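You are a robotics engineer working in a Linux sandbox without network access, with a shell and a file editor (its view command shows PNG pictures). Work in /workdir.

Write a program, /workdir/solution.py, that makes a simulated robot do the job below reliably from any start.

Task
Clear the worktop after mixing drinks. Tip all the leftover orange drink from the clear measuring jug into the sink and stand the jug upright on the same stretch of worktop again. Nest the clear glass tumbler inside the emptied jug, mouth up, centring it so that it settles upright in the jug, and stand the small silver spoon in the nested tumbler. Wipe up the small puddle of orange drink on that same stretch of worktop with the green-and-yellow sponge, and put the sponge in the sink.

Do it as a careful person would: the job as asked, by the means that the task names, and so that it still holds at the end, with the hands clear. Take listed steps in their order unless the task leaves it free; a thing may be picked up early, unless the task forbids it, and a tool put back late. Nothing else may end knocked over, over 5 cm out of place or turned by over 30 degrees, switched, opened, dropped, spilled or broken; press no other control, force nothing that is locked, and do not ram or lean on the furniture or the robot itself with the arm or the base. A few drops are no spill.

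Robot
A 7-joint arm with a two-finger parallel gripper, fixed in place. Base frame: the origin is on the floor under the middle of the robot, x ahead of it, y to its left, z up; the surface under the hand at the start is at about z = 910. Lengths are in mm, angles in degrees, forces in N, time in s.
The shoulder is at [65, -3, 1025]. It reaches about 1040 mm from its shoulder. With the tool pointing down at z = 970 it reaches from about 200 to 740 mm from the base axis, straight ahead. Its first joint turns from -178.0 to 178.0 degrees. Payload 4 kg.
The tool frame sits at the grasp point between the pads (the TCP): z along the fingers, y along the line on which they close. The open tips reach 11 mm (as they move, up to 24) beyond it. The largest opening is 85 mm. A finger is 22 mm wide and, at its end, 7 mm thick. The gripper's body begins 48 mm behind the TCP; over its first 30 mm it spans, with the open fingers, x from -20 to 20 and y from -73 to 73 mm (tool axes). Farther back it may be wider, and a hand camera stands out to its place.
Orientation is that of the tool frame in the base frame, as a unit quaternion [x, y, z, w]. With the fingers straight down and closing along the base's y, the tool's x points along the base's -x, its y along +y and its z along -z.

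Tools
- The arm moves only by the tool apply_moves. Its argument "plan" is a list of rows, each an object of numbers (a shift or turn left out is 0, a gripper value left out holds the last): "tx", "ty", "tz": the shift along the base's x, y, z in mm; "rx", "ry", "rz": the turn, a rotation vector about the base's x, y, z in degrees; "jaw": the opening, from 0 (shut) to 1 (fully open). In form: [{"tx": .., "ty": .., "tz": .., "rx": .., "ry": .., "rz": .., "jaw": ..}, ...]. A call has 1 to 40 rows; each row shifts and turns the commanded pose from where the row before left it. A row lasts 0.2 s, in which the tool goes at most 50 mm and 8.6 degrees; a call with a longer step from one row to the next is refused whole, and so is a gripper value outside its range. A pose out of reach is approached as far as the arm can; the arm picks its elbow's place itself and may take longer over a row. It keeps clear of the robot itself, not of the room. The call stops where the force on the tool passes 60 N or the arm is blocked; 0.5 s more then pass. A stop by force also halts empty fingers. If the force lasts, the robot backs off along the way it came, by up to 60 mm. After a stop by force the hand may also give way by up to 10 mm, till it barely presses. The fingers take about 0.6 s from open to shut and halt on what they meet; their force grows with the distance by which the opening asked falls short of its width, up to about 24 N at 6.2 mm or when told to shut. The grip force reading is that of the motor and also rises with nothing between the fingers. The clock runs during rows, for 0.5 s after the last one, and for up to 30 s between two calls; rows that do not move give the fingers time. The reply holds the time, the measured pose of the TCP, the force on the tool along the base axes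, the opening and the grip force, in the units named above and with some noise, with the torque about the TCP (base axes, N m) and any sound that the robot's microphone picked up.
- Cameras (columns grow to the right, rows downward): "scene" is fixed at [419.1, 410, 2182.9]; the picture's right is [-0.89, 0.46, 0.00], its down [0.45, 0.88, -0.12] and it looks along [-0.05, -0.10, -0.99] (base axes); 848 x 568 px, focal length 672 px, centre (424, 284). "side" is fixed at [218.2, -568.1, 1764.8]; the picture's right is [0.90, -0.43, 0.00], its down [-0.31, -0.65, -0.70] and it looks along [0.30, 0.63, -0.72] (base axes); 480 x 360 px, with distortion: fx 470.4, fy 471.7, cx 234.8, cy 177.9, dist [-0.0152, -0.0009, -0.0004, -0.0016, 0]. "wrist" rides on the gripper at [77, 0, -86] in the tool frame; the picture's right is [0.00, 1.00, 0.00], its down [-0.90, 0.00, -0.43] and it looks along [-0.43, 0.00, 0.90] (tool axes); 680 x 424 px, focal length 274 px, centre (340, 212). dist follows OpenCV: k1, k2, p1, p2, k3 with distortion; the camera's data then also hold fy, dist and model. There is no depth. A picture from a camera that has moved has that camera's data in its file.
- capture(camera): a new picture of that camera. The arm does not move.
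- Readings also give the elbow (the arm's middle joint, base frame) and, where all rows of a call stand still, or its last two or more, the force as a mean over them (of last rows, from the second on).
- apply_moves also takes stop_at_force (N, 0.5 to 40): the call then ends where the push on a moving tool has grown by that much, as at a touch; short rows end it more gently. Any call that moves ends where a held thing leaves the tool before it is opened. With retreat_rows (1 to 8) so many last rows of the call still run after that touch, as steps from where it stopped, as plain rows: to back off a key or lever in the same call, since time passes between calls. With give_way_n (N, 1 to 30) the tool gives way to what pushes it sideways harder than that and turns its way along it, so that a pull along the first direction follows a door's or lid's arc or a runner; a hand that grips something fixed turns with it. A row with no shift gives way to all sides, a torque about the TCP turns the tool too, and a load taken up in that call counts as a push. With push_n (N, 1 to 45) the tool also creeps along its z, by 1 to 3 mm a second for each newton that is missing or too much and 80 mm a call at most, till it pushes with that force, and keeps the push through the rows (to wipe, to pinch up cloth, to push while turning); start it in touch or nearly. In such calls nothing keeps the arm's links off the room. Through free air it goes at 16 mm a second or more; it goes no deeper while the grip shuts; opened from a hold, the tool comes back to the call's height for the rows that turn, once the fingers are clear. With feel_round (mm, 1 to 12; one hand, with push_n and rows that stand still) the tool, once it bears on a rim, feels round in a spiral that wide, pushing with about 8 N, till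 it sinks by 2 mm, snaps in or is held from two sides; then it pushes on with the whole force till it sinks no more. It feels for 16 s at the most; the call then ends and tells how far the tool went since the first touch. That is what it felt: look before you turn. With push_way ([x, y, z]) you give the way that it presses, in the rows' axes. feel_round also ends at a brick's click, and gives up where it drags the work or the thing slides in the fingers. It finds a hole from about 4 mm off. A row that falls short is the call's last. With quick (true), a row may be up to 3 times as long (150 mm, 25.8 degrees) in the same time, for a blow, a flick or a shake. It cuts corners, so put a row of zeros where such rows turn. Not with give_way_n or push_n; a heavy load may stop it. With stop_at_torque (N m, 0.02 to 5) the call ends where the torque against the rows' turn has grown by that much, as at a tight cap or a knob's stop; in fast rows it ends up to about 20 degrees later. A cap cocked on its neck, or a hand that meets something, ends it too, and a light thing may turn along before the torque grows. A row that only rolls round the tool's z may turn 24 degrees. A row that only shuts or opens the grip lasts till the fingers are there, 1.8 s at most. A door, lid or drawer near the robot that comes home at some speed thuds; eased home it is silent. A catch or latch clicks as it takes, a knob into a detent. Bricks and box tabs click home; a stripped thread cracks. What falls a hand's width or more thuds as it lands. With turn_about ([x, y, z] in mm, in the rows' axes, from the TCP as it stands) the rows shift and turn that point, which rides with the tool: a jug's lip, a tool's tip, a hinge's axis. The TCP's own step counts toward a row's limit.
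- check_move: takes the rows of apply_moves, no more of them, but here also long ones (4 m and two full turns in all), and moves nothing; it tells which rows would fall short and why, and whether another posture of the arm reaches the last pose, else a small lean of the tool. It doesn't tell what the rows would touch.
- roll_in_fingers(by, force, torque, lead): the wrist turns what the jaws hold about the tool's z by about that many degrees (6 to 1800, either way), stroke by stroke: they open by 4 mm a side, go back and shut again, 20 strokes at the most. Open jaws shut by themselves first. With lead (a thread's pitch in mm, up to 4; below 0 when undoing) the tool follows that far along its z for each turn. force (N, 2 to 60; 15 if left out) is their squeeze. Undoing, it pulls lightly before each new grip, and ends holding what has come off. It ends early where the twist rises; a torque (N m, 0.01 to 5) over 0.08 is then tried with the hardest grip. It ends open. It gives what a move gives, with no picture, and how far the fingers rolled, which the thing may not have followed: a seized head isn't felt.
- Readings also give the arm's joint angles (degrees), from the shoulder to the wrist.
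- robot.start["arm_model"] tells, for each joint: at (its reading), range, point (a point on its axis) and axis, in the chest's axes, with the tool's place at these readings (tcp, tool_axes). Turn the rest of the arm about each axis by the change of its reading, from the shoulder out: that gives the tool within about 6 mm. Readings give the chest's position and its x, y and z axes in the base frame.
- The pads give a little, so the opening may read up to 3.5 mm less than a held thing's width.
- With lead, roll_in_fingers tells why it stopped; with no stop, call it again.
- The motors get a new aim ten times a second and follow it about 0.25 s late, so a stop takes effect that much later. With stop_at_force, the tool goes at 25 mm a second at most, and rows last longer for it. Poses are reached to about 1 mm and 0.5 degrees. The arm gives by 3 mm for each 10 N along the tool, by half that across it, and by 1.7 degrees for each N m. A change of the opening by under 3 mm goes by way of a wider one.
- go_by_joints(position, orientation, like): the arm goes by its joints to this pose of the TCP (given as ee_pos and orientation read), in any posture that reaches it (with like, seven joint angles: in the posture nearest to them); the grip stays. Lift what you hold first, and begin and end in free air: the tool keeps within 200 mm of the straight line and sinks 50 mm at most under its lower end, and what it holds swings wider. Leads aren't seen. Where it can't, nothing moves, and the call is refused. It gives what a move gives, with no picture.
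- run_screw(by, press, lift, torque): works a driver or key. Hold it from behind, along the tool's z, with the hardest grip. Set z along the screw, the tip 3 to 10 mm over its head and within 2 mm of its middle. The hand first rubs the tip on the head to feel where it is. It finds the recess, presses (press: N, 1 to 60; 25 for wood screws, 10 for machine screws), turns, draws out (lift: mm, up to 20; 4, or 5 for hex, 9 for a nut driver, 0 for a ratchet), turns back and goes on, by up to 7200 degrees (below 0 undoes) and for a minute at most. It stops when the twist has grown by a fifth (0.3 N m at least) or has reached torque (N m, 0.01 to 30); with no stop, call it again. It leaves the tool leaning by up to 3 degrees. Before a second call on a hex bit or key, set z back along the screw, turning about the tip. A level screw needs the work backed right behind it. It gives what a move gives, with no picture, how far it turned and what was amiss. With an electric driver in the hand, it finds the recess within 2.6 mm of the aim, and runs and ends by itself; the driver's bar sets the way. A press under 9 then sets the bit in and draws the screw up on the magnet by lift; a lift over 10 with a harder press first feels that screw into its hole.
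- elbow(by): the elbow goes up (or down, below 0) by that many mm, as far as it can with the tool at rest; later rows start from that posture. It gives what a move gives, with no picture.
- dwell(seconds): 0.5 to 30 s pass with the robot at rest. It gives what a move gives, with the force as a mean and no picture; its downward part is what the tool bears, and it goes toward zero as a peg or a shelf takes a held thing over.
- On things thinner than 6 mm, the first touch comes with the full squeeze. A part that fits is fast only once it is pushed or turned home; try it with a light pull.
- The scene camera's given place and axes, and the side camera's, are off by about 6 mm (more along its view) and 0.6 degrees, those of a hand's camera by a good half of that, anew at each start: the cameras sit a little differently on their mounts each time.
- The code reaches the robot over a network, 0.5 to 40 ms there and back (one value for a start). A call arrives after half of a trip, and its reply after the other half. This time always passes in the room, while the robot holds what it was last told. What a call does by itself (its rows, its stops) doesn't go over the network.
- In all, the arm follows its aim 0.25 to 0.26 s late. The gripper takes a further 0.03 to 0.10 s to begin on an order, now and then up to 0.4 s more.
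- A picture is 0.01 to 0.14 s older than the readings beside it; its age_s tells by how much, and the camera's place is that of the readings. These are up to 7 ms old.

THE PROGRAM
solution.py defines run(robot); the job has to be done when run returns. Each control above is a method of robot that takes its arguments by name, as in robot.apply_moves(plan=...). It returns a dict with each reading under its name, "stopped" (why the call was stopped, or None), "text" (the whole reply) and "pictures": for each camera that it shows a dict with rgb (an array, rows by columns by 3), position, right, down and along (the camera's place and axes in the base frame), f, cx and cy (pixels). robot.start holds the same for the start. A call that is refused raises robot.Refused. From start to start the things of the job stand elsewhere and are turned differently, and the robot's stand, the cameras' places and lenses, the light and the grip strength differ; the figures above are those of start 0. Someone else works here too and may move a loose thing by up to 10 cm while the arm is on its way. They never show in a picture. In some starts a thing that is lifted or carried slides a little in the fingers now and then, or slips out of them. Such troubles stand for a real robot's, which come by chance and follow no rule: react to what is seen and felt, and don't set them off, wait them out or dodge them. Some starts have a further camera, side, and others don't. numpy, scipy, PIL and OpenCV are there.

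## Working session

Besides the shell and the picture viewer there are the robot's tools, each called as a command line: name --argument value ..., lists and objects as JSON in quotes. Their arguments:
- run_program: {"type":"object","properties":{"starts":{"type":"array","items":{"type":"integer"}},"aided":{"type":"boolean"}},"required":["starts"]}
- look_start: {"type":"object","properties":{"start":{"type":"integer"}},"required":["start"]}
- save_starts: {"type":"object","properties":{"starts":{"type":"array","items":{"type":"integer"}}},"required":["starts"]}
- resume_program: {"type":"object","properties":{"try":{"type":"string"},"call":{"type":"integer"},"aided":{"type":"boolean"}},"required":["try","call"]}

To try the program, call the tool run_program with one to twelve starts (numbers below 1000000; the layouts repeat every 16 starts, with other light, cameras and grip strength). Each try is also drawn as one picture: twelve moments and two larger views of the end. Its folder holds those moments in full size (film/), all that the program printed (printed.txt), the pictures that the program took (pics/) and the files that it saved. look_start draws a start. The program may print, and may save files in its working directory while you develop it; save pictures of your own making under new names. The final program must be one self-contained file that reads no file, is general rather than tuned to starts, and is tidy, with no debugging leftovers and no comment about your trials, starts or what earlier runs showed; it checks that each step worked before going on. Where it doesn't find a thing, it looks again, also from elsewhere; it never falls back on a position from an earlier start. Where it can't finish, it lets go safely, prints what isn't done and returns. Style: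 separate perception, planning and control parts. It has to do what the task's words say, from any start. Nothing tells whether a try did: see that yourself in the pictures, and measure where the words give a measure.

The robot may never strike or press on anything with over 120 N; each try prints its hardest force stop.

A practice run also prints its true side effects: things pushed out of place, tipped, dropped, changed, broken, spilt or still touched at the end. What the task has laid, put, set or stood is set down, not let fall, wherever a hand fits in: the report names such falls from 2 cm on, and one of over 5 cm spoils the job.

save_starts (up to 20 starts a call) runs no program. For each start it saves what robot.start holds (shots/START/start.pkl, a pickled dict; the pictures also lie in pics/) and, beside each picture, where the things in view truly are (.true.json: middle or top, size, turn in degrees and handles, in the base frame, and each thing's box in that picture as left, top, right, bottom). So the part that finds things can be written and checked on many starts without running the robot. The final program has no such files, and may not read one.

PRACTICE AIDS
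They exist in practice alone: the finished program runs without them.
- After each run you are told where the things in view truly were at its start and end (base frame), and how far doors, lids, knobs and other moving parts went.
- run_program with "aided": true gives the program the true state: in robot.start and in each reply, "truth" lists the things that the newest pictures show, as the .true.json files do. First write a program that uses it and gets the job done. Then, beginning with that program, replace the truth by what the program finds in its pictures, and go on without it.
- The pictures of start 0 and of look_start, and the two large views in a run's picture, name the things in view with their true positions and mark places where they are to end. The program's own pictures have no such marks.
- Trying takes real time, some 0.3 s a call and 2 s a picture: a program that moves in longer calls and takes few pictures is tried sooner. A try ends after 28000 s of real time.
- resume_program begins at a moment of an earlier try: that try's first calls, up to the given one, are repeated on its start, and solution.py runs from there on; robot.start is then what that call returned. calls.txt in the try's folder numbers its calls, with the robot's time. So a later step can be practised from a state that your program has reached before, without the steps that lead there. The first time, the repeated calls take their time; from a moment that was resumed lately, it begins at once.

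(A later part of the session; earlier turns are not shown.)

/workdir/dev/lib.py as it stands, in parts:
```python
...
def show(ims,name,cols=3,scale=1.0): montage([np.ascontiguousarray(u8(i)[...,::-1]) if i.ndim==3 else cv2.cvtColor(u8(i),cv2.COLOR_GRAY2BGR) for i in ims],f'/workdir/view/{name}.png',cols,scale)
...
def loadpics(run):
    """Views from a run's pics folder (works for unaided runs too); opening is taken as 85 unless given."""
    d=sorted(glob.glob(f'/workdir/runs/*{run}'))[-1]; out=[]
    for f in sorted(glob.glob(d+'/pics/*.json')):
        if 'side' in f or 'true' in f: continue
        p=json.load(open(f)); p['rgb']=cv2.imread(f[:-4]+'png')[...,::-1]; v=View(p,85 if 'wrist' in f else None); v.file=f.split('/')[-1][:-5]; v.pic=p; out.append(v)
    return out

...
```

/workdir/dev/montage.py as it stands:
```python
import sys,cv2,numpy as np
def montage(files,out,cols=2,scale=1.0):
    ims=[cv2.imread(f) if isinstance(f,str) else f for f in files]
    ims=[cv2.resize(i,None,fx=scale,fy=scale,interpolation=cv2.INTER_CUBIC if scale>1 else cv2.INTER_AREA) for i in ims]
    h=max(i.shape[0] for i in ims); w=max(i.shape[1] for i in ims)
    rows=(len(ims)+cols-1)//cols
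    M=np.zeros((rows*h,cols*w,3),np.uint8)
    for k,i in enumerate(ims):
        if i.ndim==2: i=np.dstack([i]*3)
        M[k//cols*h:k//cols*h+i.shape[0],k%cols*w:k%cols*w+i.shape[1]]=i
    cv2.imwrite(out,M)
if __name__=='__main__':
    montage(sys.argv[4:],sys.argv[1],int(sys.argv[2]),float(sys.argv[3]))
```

run_program --starts '[236,240,241,242,243,244,245,246,247,248,250,255]' --aided true

```text
start 236: the program ran to its end; ended at 499 s after 195 calls; force stops 0; side effects: none; picture: runs/034_start236/film.png
truly, at the start (base frame, mm): sponge middle [596.0, -50.0, 927.0]; sink bowl inside top [593.0, 250.0, 740.0], turned -90.0 degrees; measuring jug middle [666.0, -358.0, 982.0], turned -177.0 degrees; sink bowl middle [595.0, 250.0, 752.0], turned -90.0 degrees; right sink unit worktop top [588.0, -398.0, 910.0], turned -90.0 degrees; tumbler middle [606.0, -153.0, 956.0], turned -58.0 degrees; spoon middle [501.0, -393.0, 919.0], turned 67.0 degrees
truly, at the end (base frame, mm): sponge middle [555.0, 142.0, 756.0]; sink bowl inside top [593.0, 250.0, 740.0], turned -90.0 degrees; measuring jug middle [377.0, -322.0, 982.0], turned -91.0 degrees; sink bowl middle [595.0, 250.0, 752.0], turned -90.0 degrees; right sink unit worktop top [588.0, -398.0, 910.0], turned -90.0 degrees; tumbler middle [377.0, -309.0, 960.0], turned -55.0 degrees; spoon middle [351.0, -329.0, 1014.0], turned 7.0 degrees; tap spout middle [750.0, 250.0, 1182.0], turned to 0.0 degrees (shut 0.0, open 60.0); tap lever middle [828.0, 190.0, 982.0], turned to -0.0 degrees (shut 0.0, open 40.0); plug middle [822.0, 440.0, 926.0], turned -90.0 degrees
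truly, parts that move: sink unit cupboard drawer slides from 0 (shut) to 475 (open) mm: 0 at the start, 0 to 0 on the way, 0 at the end; tap spout turns from 0 (shut) to 60 (open) degrees: 0 at the start, 0 to 0 on the way, 0 at the end; tap lever turns from 0 (shut) to 40 (open) degrees: -0 at the start, -0 to -0 on the way, -0 at the end; right sink unit sink cupboard door turns from 0 (shut) to 94 (open) degrees: 0 at the start, 0 to 0 on the way, 0 at the end
Trouble: the spoon has moved
undone [] clock 499.2 real 1483

start 240: the program ran to its end; ended at 410 s after 156 calls; force stops 0; side effects: none; picture: runs/034_start240/film.png
truly, at the start (base frame, mm): sponge middle [521.0, 322.0, 926.0]; sink bowl inside top [242.0, 596.0, 740.0], turned -45.0 degrees; measuring jug middle [771.0, 85.0, 982.0], turned -110.0 degrees; sink bowl middle [243.0, 597.0, 752.0], turned -45.0 degrees; right sink unit worktop top [697.0, 135.0, 910.0], turned -45.0 degrees; tumbler middle [582.0, 115.0, 956.0], turned 133.0 degrees; spoon middle [520.0, -39.0, 919.0], turned -50.0 degrees
truly, at the end (base frame, mm): sponge middle [293.0, 494.0, 756.0]; sink bowl inside top [242.0, 596.0, 740.0], turned -45.0 degrees; measuring jug middle [658.0, -39.0, 982.0], turned -91.0 degrees; sink bowl middle [243.0, 597.0, 752.0], turned -45.0 degrees; right sink unit worktop top [697.0, 135.0, 910.0], turned -45.0 degrees; tumbler middle [658.0, -23.0, 960.0], turned 129.0 degrees; spoon middle [670.0, -41.0, 1007.0], turned 117.0 degrees; tap spout middle [353.0, 707.0, 1182.0], turned to 0.0 degrees (shut 0.0, open 60.0); tap lever middle [451.0, 720.0, 982.0], turned to -0.0 degrees (shut 0.0, open 40.0); plug middle [270.0, 892.0, 926.0], turned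 -45.0 degrees
truly, parts that move: tap spout turns from 0 (shut) to 60 (open) degrees: 0 at the start, 0 to 0 on the way, 0 at the end; tap lever turns from 0 (shut) to 40 (open) degrees: -0 at the start, -0 to -0 on the way, -0 at the end
undone [] clock 409.9 real 1278

start 241: the program ran to its end; ended at 403 s after 156 calls; force stops 0; side effects: none; picture: runs/034_start241/film.png
truly, at the start (base frame, mm): sponge middle [670.0, 450.0, 926.0]; sink bowl inside top [242.0, 667.0, 740.0], turned -45.0 degrees; measuring jug middle [773.0, 265.0, 982.0], turned -45.0 degrees; sink bowl middle [243.0, 668.0, 752.0], turned -45.0 degrees; right sink unit worktop top [697.0, 206.0, 910.0], turned -45.0 degrees; tumbler middle [646.0, 214.0, 956.0], turned 125.0 degrees; spoon middle [688.0, 77.0, 919.0], turned 61.0 degrees
truly, at the end (base frame, mm): sponge middle [295.0, 563.0, 756.0]; sink bowl inside top [242.0, 667.0, 740.0], turned -45.0 degrees; measuring jug middle [530.0, 100.0, 982.0], turned -78.0 degrees; sink bowl middle [243.0, 668.0, 752.0], turned -45.0 degrees; right sink unit worktop top [697.0, 206.0, 910.0], turned -45.0 degrees; tumbler middle [526.0, 116.0, 960.0], turned 115.0 degrees; spoon middle [540.0, 100.0, 1006.0], turned 134.0 degrees; tap spout middle [353.0, 778.0, 1182.0], turned to 0.0 degrees (shut 0.0, open 60.0); tap lever middle [451.0, 791.0, 982.0], turned to -0.0 degrees (shut 0.0, open 40.0); plug middle [270.0, 963.0, 926.0], turned -45.0 degrees
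truly, parts that move: sink unit cupboard drawer slides from 0 (shut) to 475 (open) mm: 0 at the start, 0 to 0 on the way, 0 at the end; tap spout turns from 0 (shut) to 60 (open) degrees: 0 at the start, 0 to 0 on the way, 0 at the end; tap lever turns from 0 (shut) to 40 (open) degrees: -0 at the start, -0 to -0 on the way, -0 at the end; right sink unit sink cupboard door turns from 0 (shut) to 94 (open) degrees: 0 at the start, 0 to 0 on the way, 0 at the end
undone [] clock 403.2 real 1371

start 242: the program ran to its end; ended at 391 s after 150 calls; force stops 0; side effects: none; picture: runs/034_start242/film.png
truly, at the start (base frame, mm): sponge middle [616.0, 421.0, 926.0]; sink bowl inside top [207.0, 631.0, 740.0], turned -45.0 degrees; measuring jug middle [682.0, 110.0, 982.0], turned 17.0 degrees; sink bowl middle [208.0, 633.0, 752.0], turned -45.0 degrees; right sink unit worktop top [661.0, 170.0, 910.0], turned -45.0 degrees; tumbler middle [549.0, 222.0, 956.0], turned 170.0 degrees; spoon middle [569.0, -64.0, 919.0], turned -177.0 degrees; tap spout middle [318.0, 743.0, 1182.0], turned to 0.0 degrees (shut 0.0, open 60.0)
truly, at the end (base frame, mm): sponge middle [259.0, 528.0, 756.0]; sink bowl inside top [207.0, 631.0, 740.0], turned -45.0 degrees; measuring jug middle [512.0, 70.0, 982.0], turned 127.0 degrees; sink bowl middle [208.0, 633.0, 752.0], turned -45.0 degrees; right sink unit worktop top [661.0, 170.0, 910.0], turned -45.0 degrees; tumbler middle [521.0, 56.0, 960.0], turned 164.0 degrees; spoon middle [523.0, 77.0, 1006.0], turned -94.0 degrees; tap spout middle [318.0, 743.0, 1182.0], turned to 0.0 degrees (shut 0.0, open 60.0); tap lever middle [415.0, 756.0, 982.0], turned to -0.0 degrees (shut 0.0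, open 40.0); plug middle [235.0, 928.0, 926.0], turned -45.0 degrees
truly, parts that move: tap spout turns from 0 (shut) to 60 (open) degrees: 0 at the start, 0 to 0 on the way, 0 at the end; tap lever turns from 0 (shut) to 40 (open) degrees: -0 at the start, -0 to -0 on the way, -0 at the end
undone [] clock 391.0 real 1310

start 243: the program ran to its end; ended at 401 s after 152 calls; force stops 0; side effects: none; picture: runs/034_start243/film.png
truly, at the start (base frame, mm): sponge middle [653.0, -104.0, 926.0]; sink bowl inside top [543.0, 250.0, 740.0], turned -90.0 degrees; measuring jug middle [555.0, -404.0, 982.0], turned -1.0 degrees; sink bowl middle [545.0, 250.0, 752.0], turned -90.0 degrees; right sink unit worktop top [538.0, -398.0, 910.0], turned -90.0 degrees; tumbler middle [429.0, -264.0, 956.0], turned -161.0 degrees; spoon middle [431.0, -682.0, 919.0], turned -51.0 degrees; tap spout middle [700.0, 250.0, 1182.0], turned to 0.0 degrees (shut 0.0, open 60.0)
truly, at the end (base frame, mm): sponge middle [506.0, 140.0, 756.0]; sink bowl inside top [543.0, 250.0, 740.0], turned -90.0 degrees; measuring jug middle [377.0, -458.0, 982.0], turned 7.0 degrees; sink bowl middle [545.0, 250.0, 752.0], turned -90.0 degrees; right sink unit worktop top [538.0, -398.0, 910.0], turned -90.0 degrees; tumbler middle [361.0, -462.0, 960.0], turned -165.0 degrees; spoon middle [381.0, -467.0, 1007.0], turned 165.0 degrees; tap spout middle [700.0, 250.0, 1182.0], turned to 0.0 degrees (shut 0.0, open 60.0); tap lever middle [778.0, 190.0, 982.0], turned to -0.0 degrees (shut 0.0, open 40.0); plug middle [772.0, 440.0, 926.0], turned -90.0 degrees
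truly, parts that move: tap spout turns from 0 (shut) to 60 (open) degrees: 0 at the start, 0 to 0 on the way, 0 at the end; sink unit cupboard drawer slides from 0 (shut) to 475 (open) mm: 0 at the start, 0 to 0 on the way, 0 at the end; tap lever turns from 0 (shut) to 40 (open) degrees: -0 at the start, -0 to -0 on the way, -0 at the end; right sink unit sink cupboard door turns from 0 (shut) to 94 (open) degrees: 0 at the start, 0 to 0 on the way, 0 at the end
undone [] clock 401.2 real 1227

start 244: the program ran to its end; ended at 1448 s after 530 calls; force stops 0; side effects: sponge was laid on the spill, not wiped over it; picture: runs/034_start244/film.png
truly, at the start (base frame, mm): sponge middle [399.0, -347.0, 926.0]; sink bowl inside top [543.0, 200.0, 740.0], turned -90.0 degrees; measuring jug middle [606.0, -542.0, 982.0], turned 9.0 degrees; sink bowl middle [545.0, 200.0, 752.0], turned -90.0 degrees; right sink unit worktop top [538.0, -448.0, 910.0], turned -90.0 degrees; tumbler middle [620.0, -344.0, 956.0], turned 129.0 degrees; spoon middle [391.0, -611.0, 919.0], turned 82.0 degrees
truly, at the end (base frame, mm): sponge middle [399.0, -347.0, 926.0]; sink bowl inside top [543.0, 200.0, 740.0], turned -90.0 degrees; measuring jug middle [606.0, -542.0, 982.0], turned 9.0 degrees; sink bowl middle [545.0, 200.0, 752.0], turned -90.0 degrees; right sink unit worktop top [538.0, -448.0, 910.0], turned -90.0 degrees; tumbler middle [620.0, -344.0, 956.0], turned 129.0 degrees; spoon middle [391.0, -611.0, 919.0], turned 82.0 degrees
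truly, parts that move: sink unit cupboard drawer slides from 0 (shut) to 475 (open) mm: 0 at the start, 0 to 0 on the way, 0 at the end; tap spout turns from 0 (shut) to 60 (open) degrees: 0 at the start, 0 to 0 on the way, 0 at the end; tap lever turns from 0 (shut) to 40 (open) degrees: -0 at the start, -0 to -0 on the way, -0 at the end
Trouble: the jug is not to be seen
Trouble: the jug is not to be seen
Trouble: the jug is not to be seen
Trouble: the jug is not to be seen
Trouble: the jug is not to be seen
Trouble: the jug is not to be seen
Trouble: the jug is not to be seen
Trouble: the jug is not to be seen
Trouble: the jug is not to be seen
Trouble: the jug is not to be seen
Trouble: the jug is not to be seen
Trouble: the jug is not to be seen
Trouble: the hand cannot get at the sponge
Trouble: the hand cannot get at the sponge
Trouble: the hand cannot get at the sponge
Trouble: the hand cannot get at the sponge
Trouble: the hand cannot get at the sponge
Trouble: the hand cannot get at the sponge
Trouble: the hand cannot get at the sponge
Trouble: the hand cannot get at the sponge
Trouble: the hand cannot get at the sponge
Trouble: the hand cannot get at the sponge
Trouble: the hand cannot get at the sponge
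Trouble: the hand cannot get at the sponge
undone ['tip the drink into the sink', 'stand the jug on the worktop', 'nest the tumbler in the jug', 'stand the spoon in the tumbler', 'wipe up the puddle', 'put the sponge in the sink'] clock 1447.7 real 3029

start 245: the program ran to its end; ended at 620 s after 241 calls; force stops 0; side effects: none; picture: runs/034_start245/film.png
truly, at the start (base frame, mm): sponge middle [565.0, -242.0, 926.0]; sink bowl inside top [593.0, 200.0, 740.0], turned -90.0 degrees; measuring jug middle [598.0, -503.0, 982.0], turned -1.0 degrees; sink bowl middle [595.0, 200.0, 752.0], turned -90.0 degrees; right sink unit worktop top [588.0, -448.0, 910.0], turned -90.0 degrees; tumbler middle [634.0, -364.0, 956.0], turned -170.0 degrees; spoon middle [397.0, -599.0, 919.0], turned 155.0 degrees
truly, at the end (base frame, mm): sponge middle [560.0, 88.0, 756.0]; sink bowl inside top [593.0, 200.0, 740.0], turned -90.0 degrees; measuring jug middle [445.0, -385.0, 982.0], turned 13.0 degrees; sink bowl middle [595.0, 200.0, 752.0], turned -90.0 degrees; right sink unit worktop top [588.0, -448.0, 910.0], turned -90.0 degrees; tumbler middle [430.0, -386.0, 960.0], turned 180.0 degrees; spoon middle [450.0, -392.0, 1006.0], turned 167.0 degrees; tap spout middle [750.0, 200.0, 1182.0], turned to 0.0 degrees (shut 0.0, open 60.0); tap lever middle [828.0, 140.0, 982.0], turned to -0.0 degrees (shut 0.0, open 40.0); plug middle [822.0, 390.0, 926.0], turned -90.0 degrees
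truly, parts that move: sink unit cupboard drawer slides from 0 (shut) to 475 (open) mm: 0 at the start, 0 to 0 on the way, 0 at the end; tap spout turns from 0 (shut) to 60 (open) degrees: 0 at the start, 0 to 0 on the way, 0 at the end; tap lever turns from 0 (shut) to 40 (open) degrees: -0 at the start, -0 to -0 on the way, -0 at the end; right sink unit sink cupboard door turns from 0 (shut) to 94 (open) degrees: 0 at the start, 0 to 0 on the way, 0 at the end
Trouble: the tumbler does not go into the jug
undone [] clock 620.3 real 1756

start 246: the program ran to its end; ended at 580 s after 231 calls; force stops 0; side effects: none; picture: runs/034_start246/film.png
truly, at the start (base frame, mm): sponge middle [815.0, 455.0, 926.0]; sink bowl inside top [278.0, 632.0, 740.0], turned -45.0 degrees; measuring jug middle [758.0, 152.0, 982.0], turned 90.0 degrees; sink bowl middle [279.0, 633.0, 752.0], turned -45.0 degrees; right sink unit worktop top [732.0, 170.0, 910.0], turned -45.0 degrees; tumbler middle [595.0, 471.0, 956.0], turned 2.0 degrees; spoon middle [486.0, 101.0, 919.0], turned -153.0 degrees
truly, at the end (base frame, mm): sponge middle [332.0, 529.0, 756.0]; sink bowl inside top [278.0, 632.0, 740.0], turned -45.0 degrees; measuring jug middle [633.0, 4.0, 982.0], turned 90.0 degrees; sink bowl middle [279.0, 633.0, 752.0], turned -45.0 degrees; right sink unit worktop top [732.0, 170.0, 910.0], turned -45.0 degrees; tumbler middle [624.0, -12.0, 960.0], turned 7.0 degrees; spoon middle [637.0, 6.0, 1005.0], turned -124.0 degrees; tap spout middle [389.0, 743.0, 1182.0], turned to 0.0 degrees (shut 0.0, open 60.0); tap lever middle [486.0, 756.0, 982.0], turned to -0.0 degrees (shut 0.0, open 40.0); plug middle [305.0, 928.0, 926.0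], turned -45.0 degrees
truly, parts that move: sink unit cupboard drawer slides from 0 (shut) to 475 (open) mm: 0 at the start, 0 to 0 on the way, 0 at the end; tap spout turns from 0 (shut) to 60 (open) degrees: 0 at the start, 0 to 0 on the way, 0 at the end; tap lever turns from 0 (shut) to 40 (open) degrees: -0 at the start, -0 to -0 on the way, -0 at the end; right sink unit sink cupboard door turns from 0 (shut) to 94 (open) degrees: 0 at the start, 0 to 0 on the way, 0 at the end
Trouble: nothing within reach
undone [] clock 580.2 real 1705

start 247: the program ran to its end; ended at 485 s after 186 calls; force stops 0; side effects: none; picture: runs/034_start247/film.png
truly, at the start (base frame, mm): sponge middle [894.0, -197.0, 926.0]; sink bowl inside top [643.0, 250.0, 740.0], turned -90.0 degrees; measuring jug middle [706.0, -402.0, 982.0], turned 104.0 degrees; sink bowl middle [645.0, 250.0, 752.0], turned -90.0 degrees; right sink unit worktop top [638.0, -398.0, 910.0], turned -90.0 degrees; tumbler middle [645.0, -175.0, 956.0], turned 166.0 degrees; spoon middle [444.0, -352.0, 919.0], turned 145.0 degrees
truly, at the end (base frame, mm): sponge middle [640.0, 139.0, 756.0]; sink bowl inside top [643.0, 250.0, 740.0], turned -90.0 degrees; measuring jug middle [574.0, -290.0, 982.0], turned 32.0 degrees; sink bowl middle [645.0, 250.0, 752.0], turned -90.0 degrees; right sink unit worktop top [638.0, -398.0, 910.0], turned -90.0 degrees; tumbler middle [561.0, -299.0, 960.0], turned 166.0 degrees; spoon middle [581.0, -295.0, 1007.0], turned 179.0 degrees; tap spout middle [800.0, 250.0, 1182.0], turned to 0.0 degrees (shut 0.0, open 60.0); tap lever middle [878.0, 190.0, 982.0], turned to -0.0 degrees (shut 0.0, open 40.0); plug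 middle [872.0, 440.0, 926.0], turned -90.0 degrees
truly, parts that move: sink unit cupboard drawer slides from 0 (shut) to 475 (open) mm: 0 at the start, 0 to 0 on the way, 0 at the end; tap spout turns from 0 (shut) to 60 (open) degrees: 0 at the start, 0 to 0 on the way, 0 at the end; tap lever turns from 0 (shut) to 40 (open) degrees: -0 at the start, -0 to -0 on the way, -0 at the end; right sink unit sink cupboard door turns from 0 (shut) to 94 (open) degrees: 0 at the start, 0 to 0 on the way, 0 at the end
undone [] clock 484.9 real 1472

start 248: the program ran to its end; ended at 456 s after 183 calls; force stops 0; side effects: none; picture: runs/034_start248/film.png
truly, at the start (base frame, mm): sponge middle [630.0, 216.0, 926.0]; sink bowl inside top [313.0, 596.0, 740.0], turned -45.0 degrees; measuring jug middle [794.0, 156.0, 982.0], turned -60.0 degrees; sink bowl middle [314.0, 597.0, 752.0], turned -45.0 degrees; right sink unit worktop top [768.0, 135.0, 910.0], turned -45.0 degrees; tumbler middle [779.0, 452.0, 956.0], turned -157.0 degrees; spoon middle [745.0, -204.0, 919.0], turned -84.0 degrees
truly, at the end (base frame, mm): sponge middle [365.0, 491.0, 756.0]; sink bowl inside top [313.0, 596.0, 740.0], turned -45.0 degrees; measuring jug middle [603.0, 24.0, 982.0], turned -50.0 degrees; sink bowl middle [314.0, 597.0, 752.0], turned -45.0 degrees; right sink unit worktop top [768.0, 135.0, 910.0], turned -45.0 degrees; tumbler middle [591.0, 35.0, 960.0], turned -146.0 degrees; spoon middle [611.0, 27.0, 1006.0], turned 156.0 degrees; tap spout middle [424.0, 707.0, 1182.0], turned to 0.0 degrees (shut 0.0, open 60.0); tap lever middle [522.0, 720.0, 982.0], turned to -0.0 degrees (shut 0.0, open 40.0); plug middle [341.0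, 892.0, 926.0], turned -45.0 degrees
truly, parts that move: tap spout turns from 0 (shut) to 60 (open) degrees: 0 at the start, 0 to 0 on the way, 0 at the end; sink unit cupboard drawer slides from 0 (shut) to 475 (open) mm: 0 at the start, 0 to 0 on the way, 0 at the end; tap lever turns from 0 (shut) to 40 (open) degrees: -0 at the start, -0 to -0 on the way, -0 at the end
undone [] clock 456.3 real 1368

start 250: the program ran to its end; ended at 1589 s after 607 calls; force stops 0; side effects: jug tipped; sponge tipped; spilled 13 ml or g; sponge was dropped, not set down; jug was dropped, not set down; something was spilt; picture: runs/034_start250/film.png
truly, at the start (base frame, mm): sponge middle [663.0, 288.0, 926.0]; sink bowl inside top [278.0, 561.0, 740.0], turned -45.0 degrees; measuring jug middle [795.0, 145.0, 982.0], turned -45.0 degrees; sink bowl middle [279.0, 562.0, 752.0], turned -45.0 degrees; right sink unit worktop top [732.0, 99.0, 910.0], turned -45.0 degrees; tumbler middle [660.0, 74.0, 956.0], turned 69.0 degrees; spoon middle [825.0, -203.0, 919.0], turned -82.0 degrees
truly, at the end (base frame, mm): sponge middle [87.0, 584.0, 756.0]; sink bowl inside top [278.0, 561.0, 740.0], turned -45.0 degrees; measuring jug middle [311.0, 401.0, 797.0], turned -51.0 degrees; sink bowl middle [279.0, 562.0, 752.0], turned -45.0 degrees; right sink unit worktop top [732.0, 99.0, 910.0], turned -45.0 degrees; tumbler middle [660.0, 74.0, 956.0], turned 69.0 degrees; spoon middle [825.0, -203.0, 919.0], turned -82.0 degrees; tap spout middle [389.0, 672.0, 1182.0], turned to -0.0 degrees (shut 0.0, open 60.0); tap lever middle [486.0, 685.0, 982.0], turned to 0.0 degrees (shut 0.0, open 40.0); plug middle [305.0, 857.0, 926.0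], turned -45.0 degrees
truly, parts that move: sink unit cupboard drawer slides from 0 (shut) to 475 (open) mm: 0 at the start, 0 to 0 on the way, 0 at the end; tap spout turns from 0 (shut) to 60 (open) degrees: 0 at the start, 0 to 0 on the way, -0 at the end; tap lever turns from 0 (shut) to 40 (open) degrees: -0 at the start, -0 to -0 on the way, 0 at the end
Trouble: the jug slipped out of the fingers
Trouble: the jug is not to be seen
Trouble: the jug is not to be seen
Trouble: the jug is not to be seen
Trouble: the jug is not to be seen
Trouble: the jug is not to be seen
Trouble: the jug is not to be seen
Trouble: the jug is not to be seen
Trouble: the jug is not to be seen
Trouble: the jug is not to be seen
Trouble: the jug is not to be seen
Trouble: the jug is not to be seen
Trouble: the sponge slipped out of the fingers
Trouble: the sponge is not to be seen in the sink
Trouble: the sponge is not to be seen in the sink
Trouble: the sponge is not to be seen in the sink
Trouble: the sponge is not to be seen in the sink
Trouble: the sponge is not to be seen in the sink
Trouble: the sponge is not to be seen in the sink
Trouble: the sponge is not to be seen in the sink
Trouble: the sponge is not to be seen in the sink
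Trouble: the sponge is not to be seen in the sink
Trouble: the sponge is not to be seen in the sink
Trouble: the sponge is not to be seen in the sink
undone ['tip the drink into the sink', 'stand the jug on the worktop', 'nest the tumbler in the jug', 'stand the spoon in the tumbler', 'put the sponge in the sink'] clock 1589.3 real 5293

start 255: the program ran to its end; ended at 545 s after 209 calls; force stops 0; side effects: none; picture: runs/034_start255/film.png
truly, at the start (base frame, mm): sponge middle [558.0, -321.0, 926.0]; sink bowl inside top [593.0, 200.0, 740.0], turned -90.0 degrees; measuring jug middle [522.0, -519.0, 982.0], turned -79.0 degrees; sink bowl middle [595.0, 200.0, 752.0], turned -90.0 degrees; right sink unit worktop top [588.0, -448.0, 910.0], turned -90.0 degrees; tumbler middle [680.0, -404.0, 956.0], turned -155.0 degrees; spoon middle [324.0, -440.0, 919.0], turned 86.0 degrees
truly, at the end (base frame, mm): sponge middle [554.0, 93.0, 756.0]; sink bowl inside top [593.0, 200.0, 740.0], turned -90.0 degrees; measuring jug middle [607.0, -160.0, 982.0], turned -76.0 degrees; sink bowl middle [595.0, 200.0, 752.0], turned -90.0 degrees; right sink unit worktop top [588.0, -448.0, 910.0], turned -90.0 degrees; tumbler middle [602.0, -145.0, 960.0], turned -168.0 degrees; spoon middle [618.0, -159.0, 1006.0], turned 132.0 degrees; tap spout middle [750.0, 200.0, 1182.0], turned to 0.0 degrees (shut 0.0, open 60.0); tap lever middle [828.0, 140.0, 982.0], turned to -0.0 degrees (shut 0.0, open 40.0); plug middle [822.0, 390.0, 926.0], turned -90.0 degrees
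truly, parts that move: sink unit cupboard drawer slides from 0 (shut) to 475 (open) mm: 0 at the start, 0 to 0 on the way, 0 at the end; tap spout turns from 0 (shut) to 60 (open) degrees: 0 at the start, 0 to 0 on the way, 0 at the end; tap lever turns from 0 (shut) to 40 (open) degrees: -0 at the start, -0 to -0 on the way, -0 at the end
undone [] clock 544.8 real 1600
```

```bash
cd /workdir; grep -E "^!!!|   # " runs/034_start244/dev.txt | cut -c1-150 | head -30; ls runs/034_start244/pics | head -12
```

```text
   # calibrate_wrist (array([-1.1, -1.6, -6.8]), array([-0.2, -0.1,  0.2])) t5.7
   # find jug n7 score 12.9 at [ 591.8 -544.3] err [-2.7  6.1  0.5] yaw 27 t7.9
   # find tumbler n7 score 32.4 at [ 618.8 -344.4] err [-1.2 -0.4  0. ] yaw 51 t1.8
   # find spoon n7 score 28.4 at [ 390.1 -611.8] err [-0.9 -0.8  0. ] yaw 0 t11.7
   # find sponge n7 score 16.7 at [ 401.8 -344.5] err [ 2.8  2.5 -0.5] yaw 72 t3.9
   # find_puddle (array([983., 130.,   0.]), 24) t0.4
   # find_bystanders ? ValueError('max() iterable argument is empty')
!!! Trouble: the jug is not to be seen
   # calibrate_wrist (array([-1.4, -1.2, -6.4]), array([-0.1, -0.1,  0.2])) t5.7
   # find jug n7 score 8.2 at [ 591.7 -544.4] err [ -6.7 -14.5   0.5] yaw -67 t8.4
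   # find tumbler n7 score 35.3 at [ 618.6 -344.3] err [-1.4 -0.3  0. ] yaw 51 t2.3
   # find spoon n7 score 22.6 at [ 390.4 -611.1] err [-0.6 -0.1  0. ] yaw 0 t11.1
   # find sponge n7 score 17.6 at [ 401.8 -344.3] err [ 2.8  2.7 -0.5] yaw 71 t3.4
   # find_bystanders ? ValueError('max() iterable argument is empty')
!!! Trouble: the jug is not to be seen
   # calibrate_wrist (array([-1.1, -1.9, -6.6]), array([-0.2, -0.1,  0.2])) t5.1
   # find jug n7 score 16.8 at [ 591.4 -544.3] err [-0.5 -0.3  0.5] yaw -1 t7.4
   # find tumbler n7 score 24.2 at [ 618.7 -344.4] err [-1.3 -0.4  0. ] yaw 51 t1.8
   # find spoon n7 score 28.8 at [ 390. -612.] err [-1. -1.  0.] yaw 0 t11.5
   # find sponge n7 score 20.6 at [ 402.  -344.7] err [ 3.   2.3 -0.5] yaw 71 t3.4
   # find_bystanders ? ValueError('max() iterable argument is empty')
!!! Trouble: the jug is not to be seen
   # calibrate_wrist (array([-1.2, -1.7, -6.8]), array([-0.2, -0.1,  0.3])) t4.9
   # find jug n7 score 14.1 at [ 591.7 -544.3] err [-2.5  5.9  0.5] yaw 26 t4.9
   # find tumbler n7 score 33.6 at [ 619.1 -344.5] err [-0.9 -0.5  0. ] yaw 51 t1.0
   # find spoon n7 score 29.4 at [ 390.  -611.8] err [-1.  -0.8  0. ] yaw -0 t10.1
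   # find sponge n7 score 17.9 at [ 402.  -344.4] err [ 3.   2.6 -0.5] yaw 71 t2.4
   # find_bystanders ? ValueError('max() iterable argument is empty')
!!! Trouble: the jug is not to be seen
   # calibrate_wrist (array([-1.3, -1.6, -6.8]), array([-0.2, -0.1,  0.2])) t6.1
000_scene.json
000_scene.png
000_side.json
000_side.png
000_wrist.json
000_wrist.png
001_scene.json
001_scene.png
004_wrist.json
004_wrist.png
006_wrist.json
006_wrist.png
```

View /workdir/runs/034_start244/pics/001_scene.png

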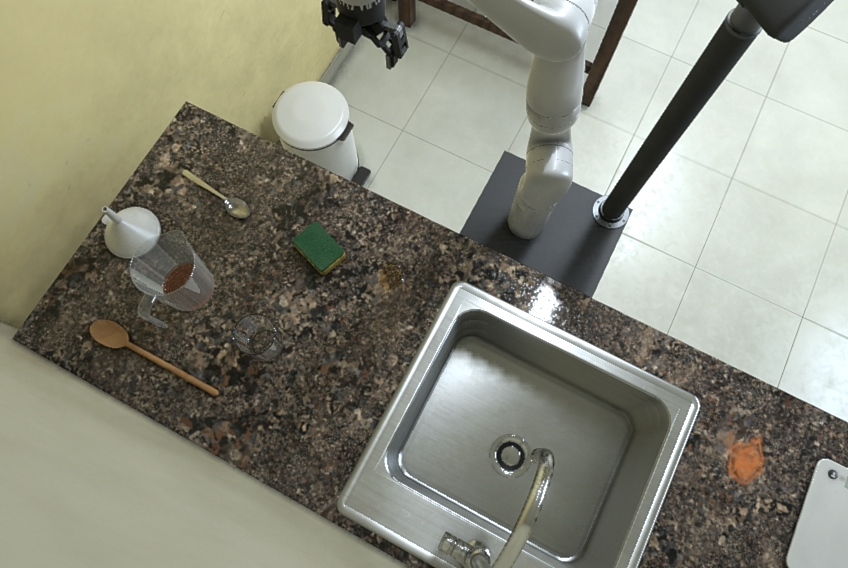

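```bash
cd /workdir/dev; python3 - <<'E'
from lib import *
V=[v for v in loadpics('034_start244') if 'wrist' in v.file]
print([v.file for v in V[:9]]); print([v.rgb.mean((0,1)).round() for v in V[:9]])
show([v.rgb for v in V[1:7]],'a',2,0.9)
E
```

```text
['000_wrist', '004_wrist', '006_wrist', '010_wrist', '013_wrist', '015_wrist', '019_wrist', '021_wrist', '032_wrist']
[array([242., 242., 236.], dtype=float32), array([237., 235., 224.], dtype=float32), array([239., 237., 228.], dtype=float32), array([234., 233., 222.], dtype=float32), array([236., 235., 224.], dtype=float32), array([237., 236., 226.], dtype=float32), array([234., 233., 222.], dtype=float32), array([239., 238., 231.], dtype=float32), array([236., 234., 222.], dtype=float32)]
```

View /workdir/view/a.png

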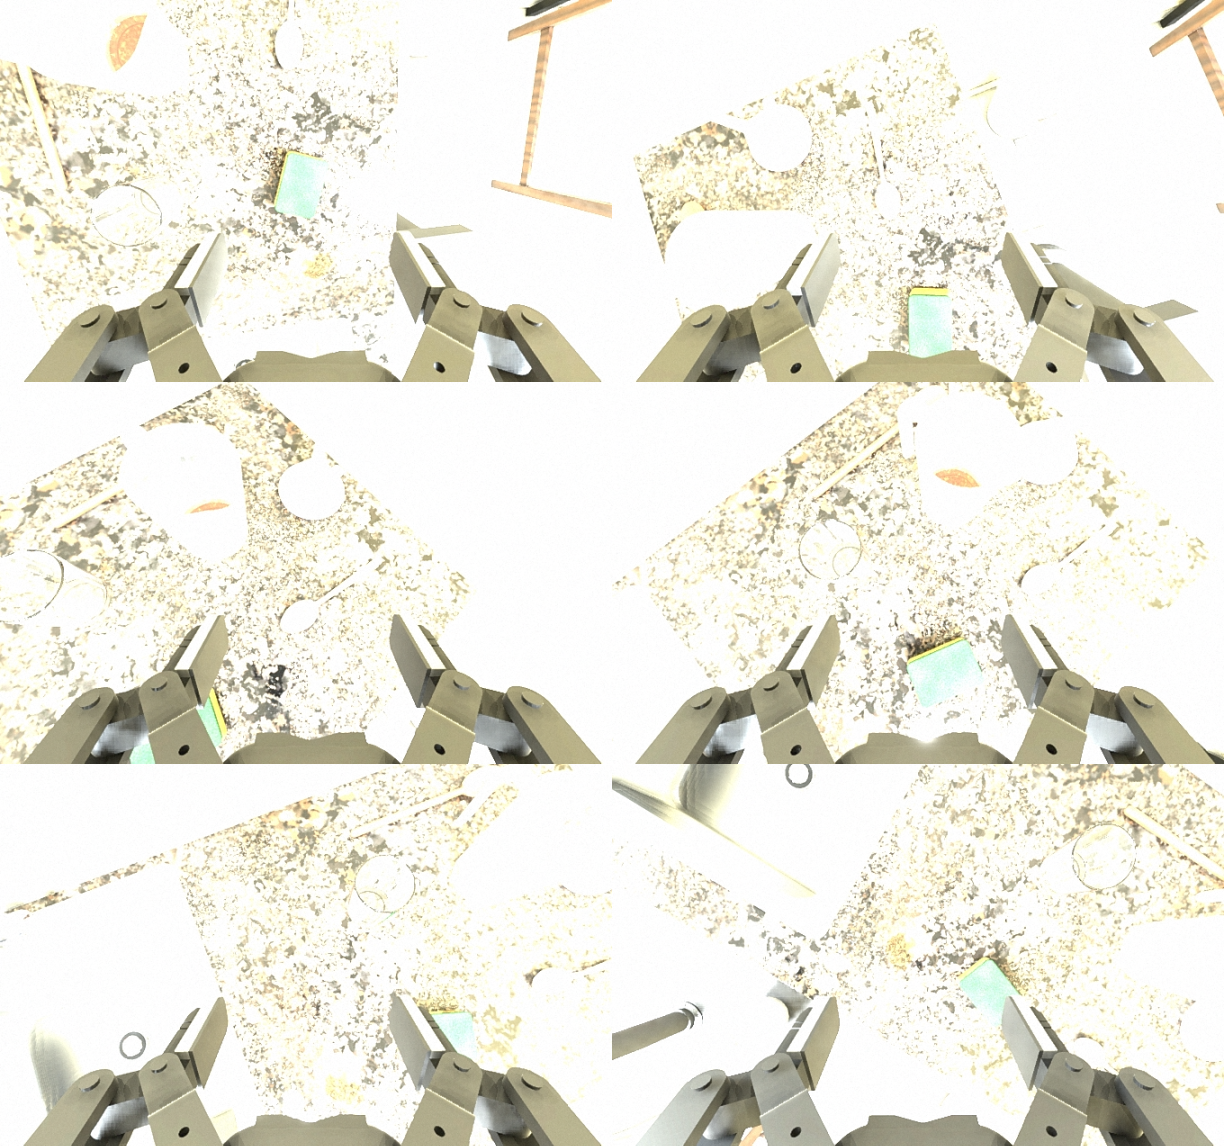

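```bash
cd /workdir/dev; cat > w1.py <<'E'
from lib import *
import re
R={}
for d in sorted(glob.glob('/workdir/runs/*'))+sorted(glob.glob('/workdir/shots/*')):
    n=int(re.search(r'(\d+)$',d).group(1)); f=d+'/pics/000_wrist.png'
    if not os.path.exists(f): continue
    im=cv2.imread(f); sc=cv2.imread(d+'/pics/000_scene.png'); fs=sorted(glob.glob(d+'/pics/*_wrist.png'))
    if sc is None: continue
    a=[cv2.imread(x) for x in fs[1:8]]
    R[n]=(np.median(im[395:420,280:400]),im.mean(),np.mean([np.median(x[80:230,200:480]) for x in a]) if a else R.get(n,(0,0,0))[2],np.median(sc))
for n,r in sorted(R.items(),key=lambda kv:-kv[1][0])[:14]: print(n,n%16,np.array(r))
print(len(R)); A=np.array(list(R.values())); print(np.percentile(A[A[:,2]>0],[0,5,25,50,75,95,100],axis=0))
E
python3 w1.py; cat ../runs/034_start244/pics/000_wrist.json; python3 - <<'E'
from lib import *
show([cv2.imread(f)[...,::-1] for f in ['/workdir/runs/034_start244/pics/000_wrist.png','/workdir/shots/4/pics/000_wrist.png','/workdir/runs/029_start212/pics/000_wrist.png']],'a',3,0.6)
E
```

```text
244 4 [213.  239.7 253.3 131. ]
123 11 [209.  148.8  88.1 128. ]
235 11 [177.  111.3  76.1 133. ]
223 15 [176.  119.9  84.  128. ]
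12 12 [173.  114.8   0.  106. ]
243 3 [171.  107.8  68.3 117. ]
215 7 [135.  112.3  79.3 131. ]
213 5 [120.   91.9  68.7 126. ]
10 10 [110.  112.7   0.  107. ]
250 10 [ 99.  117.3  75.1 134. ]
9 9 [ 98.  111.1   0.  105. ]
221 13 [ 97.  120.4  85.4  95. ]
214 6 [ 89.   99.8  73.9 145. ]
240 0 [ 88.   88.2  68.3 128. ]
46
[[ 40.   88.2  64.7  95. ]
 [ 44.   93.   68.3  98.2]
 [ 51.5 100.2  72.6 110.5]
 [ 68.5 107.4  77.4 127. ]
 [ 98.5 115.1  83.2 131. ]
 [194.6 136.2  87.9 140.5]
 [213.  239.7 253.3 158. ]]
{"position": [54.5, -352.0, 1332.6], "right": [0.0006, 1.0, -0.0006], "down": [0.9031, -0.0002, 0.4294], "along": [0.4294, -0.0008, -0.9031], "f": 274.0, "cx": 340.0, "cy": 212.0, "age_s": 0.025}
```

View /workdir/view/a.png

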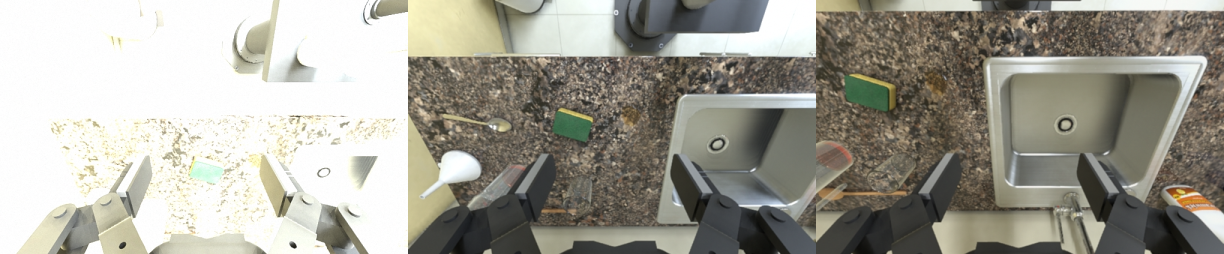

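save_starts --starts '[1012,1028,1044,1060,1076,1092,1108,1124,1140,1156,1172,1188,1204,1220,1236,1252,1268,1284,1300,244]'

```text
shots/1012: start.pkl, pics/000_scene.true.json, pics/000_wrist.true.json, pics/000_side.true.json
shots/1028: start.pkl, pics/000_scene.true.json, pics/000_wrist.true.json, pics/000_side.true.json
shots/1044: start.pkl, pics/000_scene.true.json, pics/000_wrist.true.json, pics/000_side.true.json
shots/1060: start.pkl, pics/000_scene.true.json, pics/000_wrist.true.json, pics/000_side.true.json
shots/1076: start.pkl, pics/000_scene.true.json, pics/000_wrist.true.json, pics/000_side.true.json
shots/1092: start.pkl, pics/000_scene.true.json, pics/000_wrist.true.json, pics/000_side.true.json
shots/1108: start.pkl, pics/000_scene.true.json, pics/000_wrist.true.json, pics/000_side.true.json
shots/1124: start.pkl, pics/000_scene.true.json, pics/000_wrist.true.json, pics/000_side.true.json
shots/1140: start.pkl, pics/000_scene.true.json, pics/000_wrist.true.json, pics/000_side.true.json
shots/1156: start.pkl, pics/000_scene.true.json, pics/000_wrist.true.json, pics/000_side.true.json
shots/1172: start.pkl, pics/000_scene.true.json, pics/000_wrist.true.json, pics/000_side.true.json
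shots/1188: start.pkl, pics/000_scene.true.json, pics/000_wrist.true.json, pics/000_side.true.json
shots/1204: start.pkl, pics/000_scene.true.json, pics/000_wrist.true.json, pics/000_side.true.json
shots/1220: start.pkl, pics/000_scene.true.json, pics/000_wrist.true.json, pics/000_side.true.json
shots/1236: start.pkl, pics/000_scene.true.json, pics/000_wrist.true.json, pics/000_side.true.json
shots/1252: start.pkl, pics/000_scene.true.json, pics/000_wrist.true.json, pics/000_side.true.json
shots/1268: start.pkl, pics/000_scene.true.json, pics/000_wrist.true.json, pics/000_side.true.json
shots/1284: start.pkl, pics/000_scene.true.json, pics/000_wrist.true.json, pics/000_side.true.json
shots/1300: start.pkl, pics/000_scene.true.json, pics/000_wrist.true.json, pics/000_side.true.json
shots/244: start.pkl, pics/000_scene.true.json, pics/000_wrist.true.json, pics/000_side.true.json
```

```bash
cd /workdir; grep -E "^!!!|HELD|MOVED|heard" runs/034_start250/dev.txt | cut -c1-200 | head -24; grep -n "slipped" -B14 runs/034_start250/dev.txt | head -20 | cut -c1-220
```

```text
   HELD jug true centre in tool [-43.9 -19.9  95.4] thought [-23.5 -40.7  62.9] tilt 15 w 3.7
   HELD jug true centre in tool [-43.1 -20.3  95.7] thought [-23.5 -40.7  62.9] tilt 14 w 3.7
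37 empty_jug/go 109.9 [238.2, 486.3, 1129.0] F [-0.4, -0.1, 0.6] w 0.1 22.4 q [114, 52, 17, 113, 97, 102, -93] stopped in row 25: the held thing left the tool; the commanded pose is heard: thud
   MOVED measuring jug [336.0, 443.0, 820.0] -> [319.0, 412.0, 788.0] yaw -46.0 -53.0 tilt 86
!!! Trouble: the jug slipped out of the fingers
!!! Trouble: the jug is not to be seen
!!! Trouble: the jug is not to be seen
!!! Trouble: the jug is not to be seen
!!! Trouble: the jug is not to be seen
!!! Trouble: the jug is not to be seen
!!! Trouble: the jug is not to be seen
!!! Trouble: the jug is not to be seen
!!! Trouble: the jug is not to be seen
!!! Trouble: the jug is not to be seen
!!! Trouble: the jug is not to be seen
!!! Trouble: the jug is not to be seen
   HELD sponge true centre in tool [ 0.6 -0.1 23.4] thought [ 0.8  0.  17.6] tilt None w 45.1
   HELD sponge true centre in tool [ 0.5 -0.3 23.3] thought [ 0.8  0.  17.6] tilt None w 45.4
   HELD sponge true centre in tool [ 0.9 -0.4 24.2] thought [ 0.8  0.  17.6] tilt None w 45.4
   MOVED measuring jug [319.0, 412.0, 788.0] -> [312.0, 402.0, 797.0] yaw -53.0 -52.0 tilt 86
   MOVED sponge [317.0, 470.0, 846.0] -> [323.0, 456.0, 1020.0] yaw None None tilt None
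!!! Trouble: the sponge slipped out of the fingers
   MOVED sponge [323.0, 456.0, 1020.0] -> [323.0, 457.0, 1146.0] yaw None None tilt None
   MOVED sponge [323.0, 457.0, 1146.0] -> [118.0, 667.0, 792.0] yaw None None tilt None
39-30 empty_jug/take/pick_up/close_on/set_fingers/rest 82.8 [794.7, 99.1, 1045.8] F [0.3, 1.5, 0.0] w 6.1 30.9 q [4, 41, 0, 54, -10, 56, 14] 
40-31 empty_jug/take/pick_up/go 83.9 [794.7, 99.2, 1065.6] F [0.3, 0.4, -3.2] w 6.1 30.8 q [4, 41, 0, 50, -10, 60, 13] 
41-32 empty_jug/take/pick_up/go 86.6 [794.6, 98.7, 1171.0] F [-0.7, -0.5, -3.7] w 3.7 27.9 q [4, 45, 1, 22, -10, 83, 9] 
42-33 empty_jug/take/pick_up/snap wrist
43-   HELD jug true centre in tool [-43.9 -19.9  95.4] thought [-23.5 -40.7  62.9] tilt 15 w 3.7
44-   # find_in_hand jug score 5.3 apart 15.6 centre [-22.4 -41.5  66.9] turn [0.6 2.5 1.1] t4.1
45-34 empty_jug/go 97.8 [379.0, 448.9, 1171.0] F [-0.7, -0.3, -2.0] w 3.7 28.3 q [44, 12, -14, 78, 7, 61, -16] 
46-35 empty_jug/snap wrist
47-   HELD jug true centre in tool [-43.1 -20.3  95.7] thought [-23.5 -40.7  62.9] tilt 14 w 3.7
48-   # find_in_hand jug score 6.7 apart 38.8 centre [-26.2 -42.9  67.9] turn [0.7 8.4 1.8] t3.6
49-36 empty_jug/go 104.4 [338.1, 459.0, 1130.9] F [0.9, -0.5, -3.0] w 3.1 27.2 q [81, 19, -12, 107, 83, 71, -78] 
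50-37 empty_jug/go 109.9 [238.2, 486.3, 1129.0] F [-0.4, -0.1, 0.6] w 0.1 22.4 q [114, 52, 17, 113, 97, 102, -93] stopped in row 25: the held thing left the tool; the commanded pose is heard: thud
51-   MOVED measuring jug [336.0, 443.0, 820.0] -> [319.0, 412.0, 788.0] yaw -46.0 -53.0 tilt 86
52-38 empty_jug/retracing/back_along/go 116.0 [380.0, 448.6, 1170.7] F [-0.8, -0.4, -0.5] w 0.1 22.6 q [50, 11, -7, 78, 4, 60, -14] 
53:!!! Trouble: the jug slipped out of the fingers
--
422-321 wipe_puddle/wipe_puddle/go 881.9 [440.5, 164.5, 1032.1] F [0.6, -1.1, 0.3] w 45.4 5.3 q [16, 10, -2, 99, -7, 64, 44] 
423-322 wipe_puddle/wipe_puddle/look/travel/swing 884.5 [367.7, 187.5, 1085.7] F [0.1, 0.1, -0.5] w 45.4 5.0 q [7, 3, 3, 104, -33, 75, 26] 
424-323 wipe_puddle/wipe_puddle/look/snap wrist
425-   HELD sponge true centre in tool [ 0.5 -0.3 23.3] thought [ 0.8  0.  17.6] tilt None w 45.4
```

```bash
cd /workdir; grep -n "sponge slipped" -B9 -A6 runs/034_start250/dev.txt | cut -c1-250; cd dev; python3 - <<'E'
from lib import *
for d in sorted(glob.glob('/workdir/shots/1???'))+['/workdir/shots/244']:
    im=cv2.imread(d+'/pics/000_wrist.png'); print(d.split('/')[-1],round(im.mean()),'%.2f'%(im.min(-1)>245).mean(),end='; ')
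E
echo; cd ..; grep -h "HELD jug" runs/0*/dev.txt | python3 -c "
import sys,re,numpy as np
R=[]
for l in sys.stdin:
    m=re.search(r'tool \[(.*?)\] thought \[(.*?)\] tilt (\S+) w (\S+)',l); a,b=[np.array(m[k].split(),float) for k in(1,2)]
    R.append((round(np.linalg.norm(a-b)),(a-b).round().tolist(),m[3],m[4]))
print(len(R)); [print(r) for r in sorted(R,reverse=True)[:14]]"
```

```text
427-325 wipe_puddle/wipe_puddle/look/travel/swing 890.4 [378.7, 86.3, 1072.6] F [-0.2, -0.1, 0.2] w 45.4 5.2 q [41, -5, -6, 117, 38, 67, -39] 
428-326 wipe_puddle/wipe_puddle/look/snap wrist
429-   HELD sponge true centre in tool [ 0.9 -0.4 24.2] thought [ 0.8  0.  17.6] tilt None w 45.4
430-   # puddle_left 0.105 t0.0
431-327 lay_sponge_in_sink/travel/swing 893.6 [325.5, 454.7, 1012.7] F [-0.6, -0.7, 0.7] w 45.4 5.3 q [62, 24, 1, 82, 3, 64, -17] 
432-   MOVED measuring jug [319.0, 412.0, 788.0] -> [312.0, 402.0, 797.0] yaw -53.0 -52.0 tilt 86
433-328 lay_sponge_in_sink/go 896.5 [324.5, 461.0, 828.5] F [-3.2, 7.9, 13.7] w 67.1 14.0 q [61, 38, 0, 98, 3, 33, -19] 
434-   MOVED sponge [317.0, 470.0, 846.0] -> [323.0, 456.0, 1020.0] yaw None None tilt None
435-329 lay_sponge_in_sink/retracing/back_along/go 900.8 [326.3, 454.1, 1012.9] F [-1.1, 1.0, -1.4] w 52.0 7.6 q [61, 24, -1, 82, 3, 64, -17] 
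436:!!! Trouble: the sponge slipped out of the fingers
437-   MOVED sponge [323.0, 456.0, 1020.0] -> [323.0, 457.0, 1146.0] yaw None None tilt None
438-330 clear_hand/rise/go 903.4 [326.2, 455.0, 1139.5] F [0.3, -0.4, -0.4] w 52.0 7.4 q [60, 23, -1, 62, 3, 86, -16] 
439-   MOVED sponge [323.0, 457.0, 1146.0] -> [118.0, 667.0, 792.0] yaw None None tilt None
440-331 clear_hand/rise/set_fingers 904.5 [326.2, 455.0, 1139.5] F [-0.6, -0.3, -0.3] w 85.5 0.1 q [60, 23, -1, 62, 3, 86, -16]  heard: thud
441-   MOVED sponge [118.0, 667.0, 792.0] -> [87.0, 584.0, 756.0] yaw None None tilt None
442-332 clear_hand/rise/set_fingers/rest 905.5 [326.2, 455.0, 1139.5] F [0.2, -1.8, 0.0] w 85.5 0.0 q [60, 23, -1, 62, 3, 86, -16] 
1012 101 0.00; 1028 108 0.00; 1044 120 0.03; 1060 120 0.04; 1076 100 0.00; 1092 105 0.00; 1108 94 0.00; 1124 128 0.04; 1140 143 0.06; 1156 102 0.00; 1172 107 0.01; 1188 113 0.00; 1204 104 0.00; 1220 118 0.00; 1236 117 0.00; 1252 99 0.00; 1268 128 0.05; 1284 109 0.01; 1300 107 0.00; 244 240 0.71; 
390
(44, [-20.0, 21.0, 33.0], '15', '3.7')
(43, [-20.0, 20.0, 33.0], '14', '3.7')
(37, [-9.0, -9.0, 35.0], '7', '3.2')
(25, [4.0, 4.0, -24.0], '0', '5.2')
(17, [-3.0, 1.0, 17.0], '2', '4.5')
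(17, [-3.0, 1.0, 16.0], '1', '4.5')
(16, [-5.0, 2.0, -15.0], '6', '3.7')
(13, [-5.0, 3.0, 12.0], '2', '5.6')
(13, [-5.0, 3.0, 12.0], '1', '5.6')
(12, [-4.0, 0.0, 11.0], '0', '5.6')
(11, [0.0, -0.0, 11.0], '1', '2.9')
(10, [9.0, 3.0, 0.0], '6', '3.9')
(9, [3.0, 5.0, -7.0], '1', '3.7')
(9, [2.0, 0.0, 9.0], '6', '6.3')
```

save_starts --starts '[2000,2001,2002,2003,2005,2006,2007,2008,2009,2010,2011,2012,2013,2014,2015,2016,2017,2018,2019,2020]'

```text
shots/2000: start.pkl, pics/000_scene.true.json, pics/000_wrist.true.json, pics/000_side.true.json
shots/2001: start.pkl, pics/000_scene.true.json, pics/000_wrist.true.json, pics/000_side.true.json
shots/2002: start.pkl, pics/000_scene.true.json, pics/000_wrist.true.json, pics/000_side.true.json
shots/2003: start.pkl, pics/000_scene.true.json, pics/000_wrist.true.json, pics/000_side.true.json
shots/2005: start.pkl, pics/000_scene.true.json, pics/000_wrist.true.json, pics/000_side.true.json
shots/2006: start.pkl, pics/000_scene.true.json, pics/000_wrist.true.json, pics/000_side.true.json
shots/2007: start.pkl, pics/000_scene.true.json, pics/000_wrist.true.json, pics/000_side.true.json
shots/2008: start.pkl, pics/000_scene.true.json, pics/000_wrist.true.json, pics/000_side.true.json
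shots/2009: start.pkl, pics/000_scene.true.json, pics/000_wrist.true.json, pics/000_side.true.json
shots/2010: start.pkl, pics/000_scene.true.json, pics/000_wrist.true.json, pics/000_side.true.json
shots/2011: start.pkl, pics/000_scene.true.json, pics/000_wrist.true.json, pics/000_side.true.json
shots/2012: start.pkl, pics/000_scene.true.json, pics/000_wrist.true.json, pics/000_side.true.json
shots/2013: start.pkl, pics/000_scene.true.json, pics/000_wrist.true.json, pics/000_side.true.json
shots/2014: start.pkl, pics/000_scene.true.json, pics/000_wrist.true.json, pics/000_side.true.json
shots/2015: start.pkl, pics/000_scene.true.json, pics/000_wrist.true.json, pics/000_side.true.json
shots/2016: start.pkl, pics/000_scene.true.json, pics/000_wrist.true.json, pics/000_side.true.json
shots/2017: start.pkl, pics/000_scene.true.json, pics/000_wrist.true.json, pics/000_side.true.json
shots/2018: start.pkl, pics/000_scene.true.json, pics/000_wrist.true.json, pics/000_side.true.json
shots/2019: start.pkl, pics/000_scene.true.json, pics/000_wrist.true.json, pics/000_side.true.json
shots/2020: start.pkl, pics/000_scene.true.json, pics/000_wrist.true.json, pics/000_side.true.json
```

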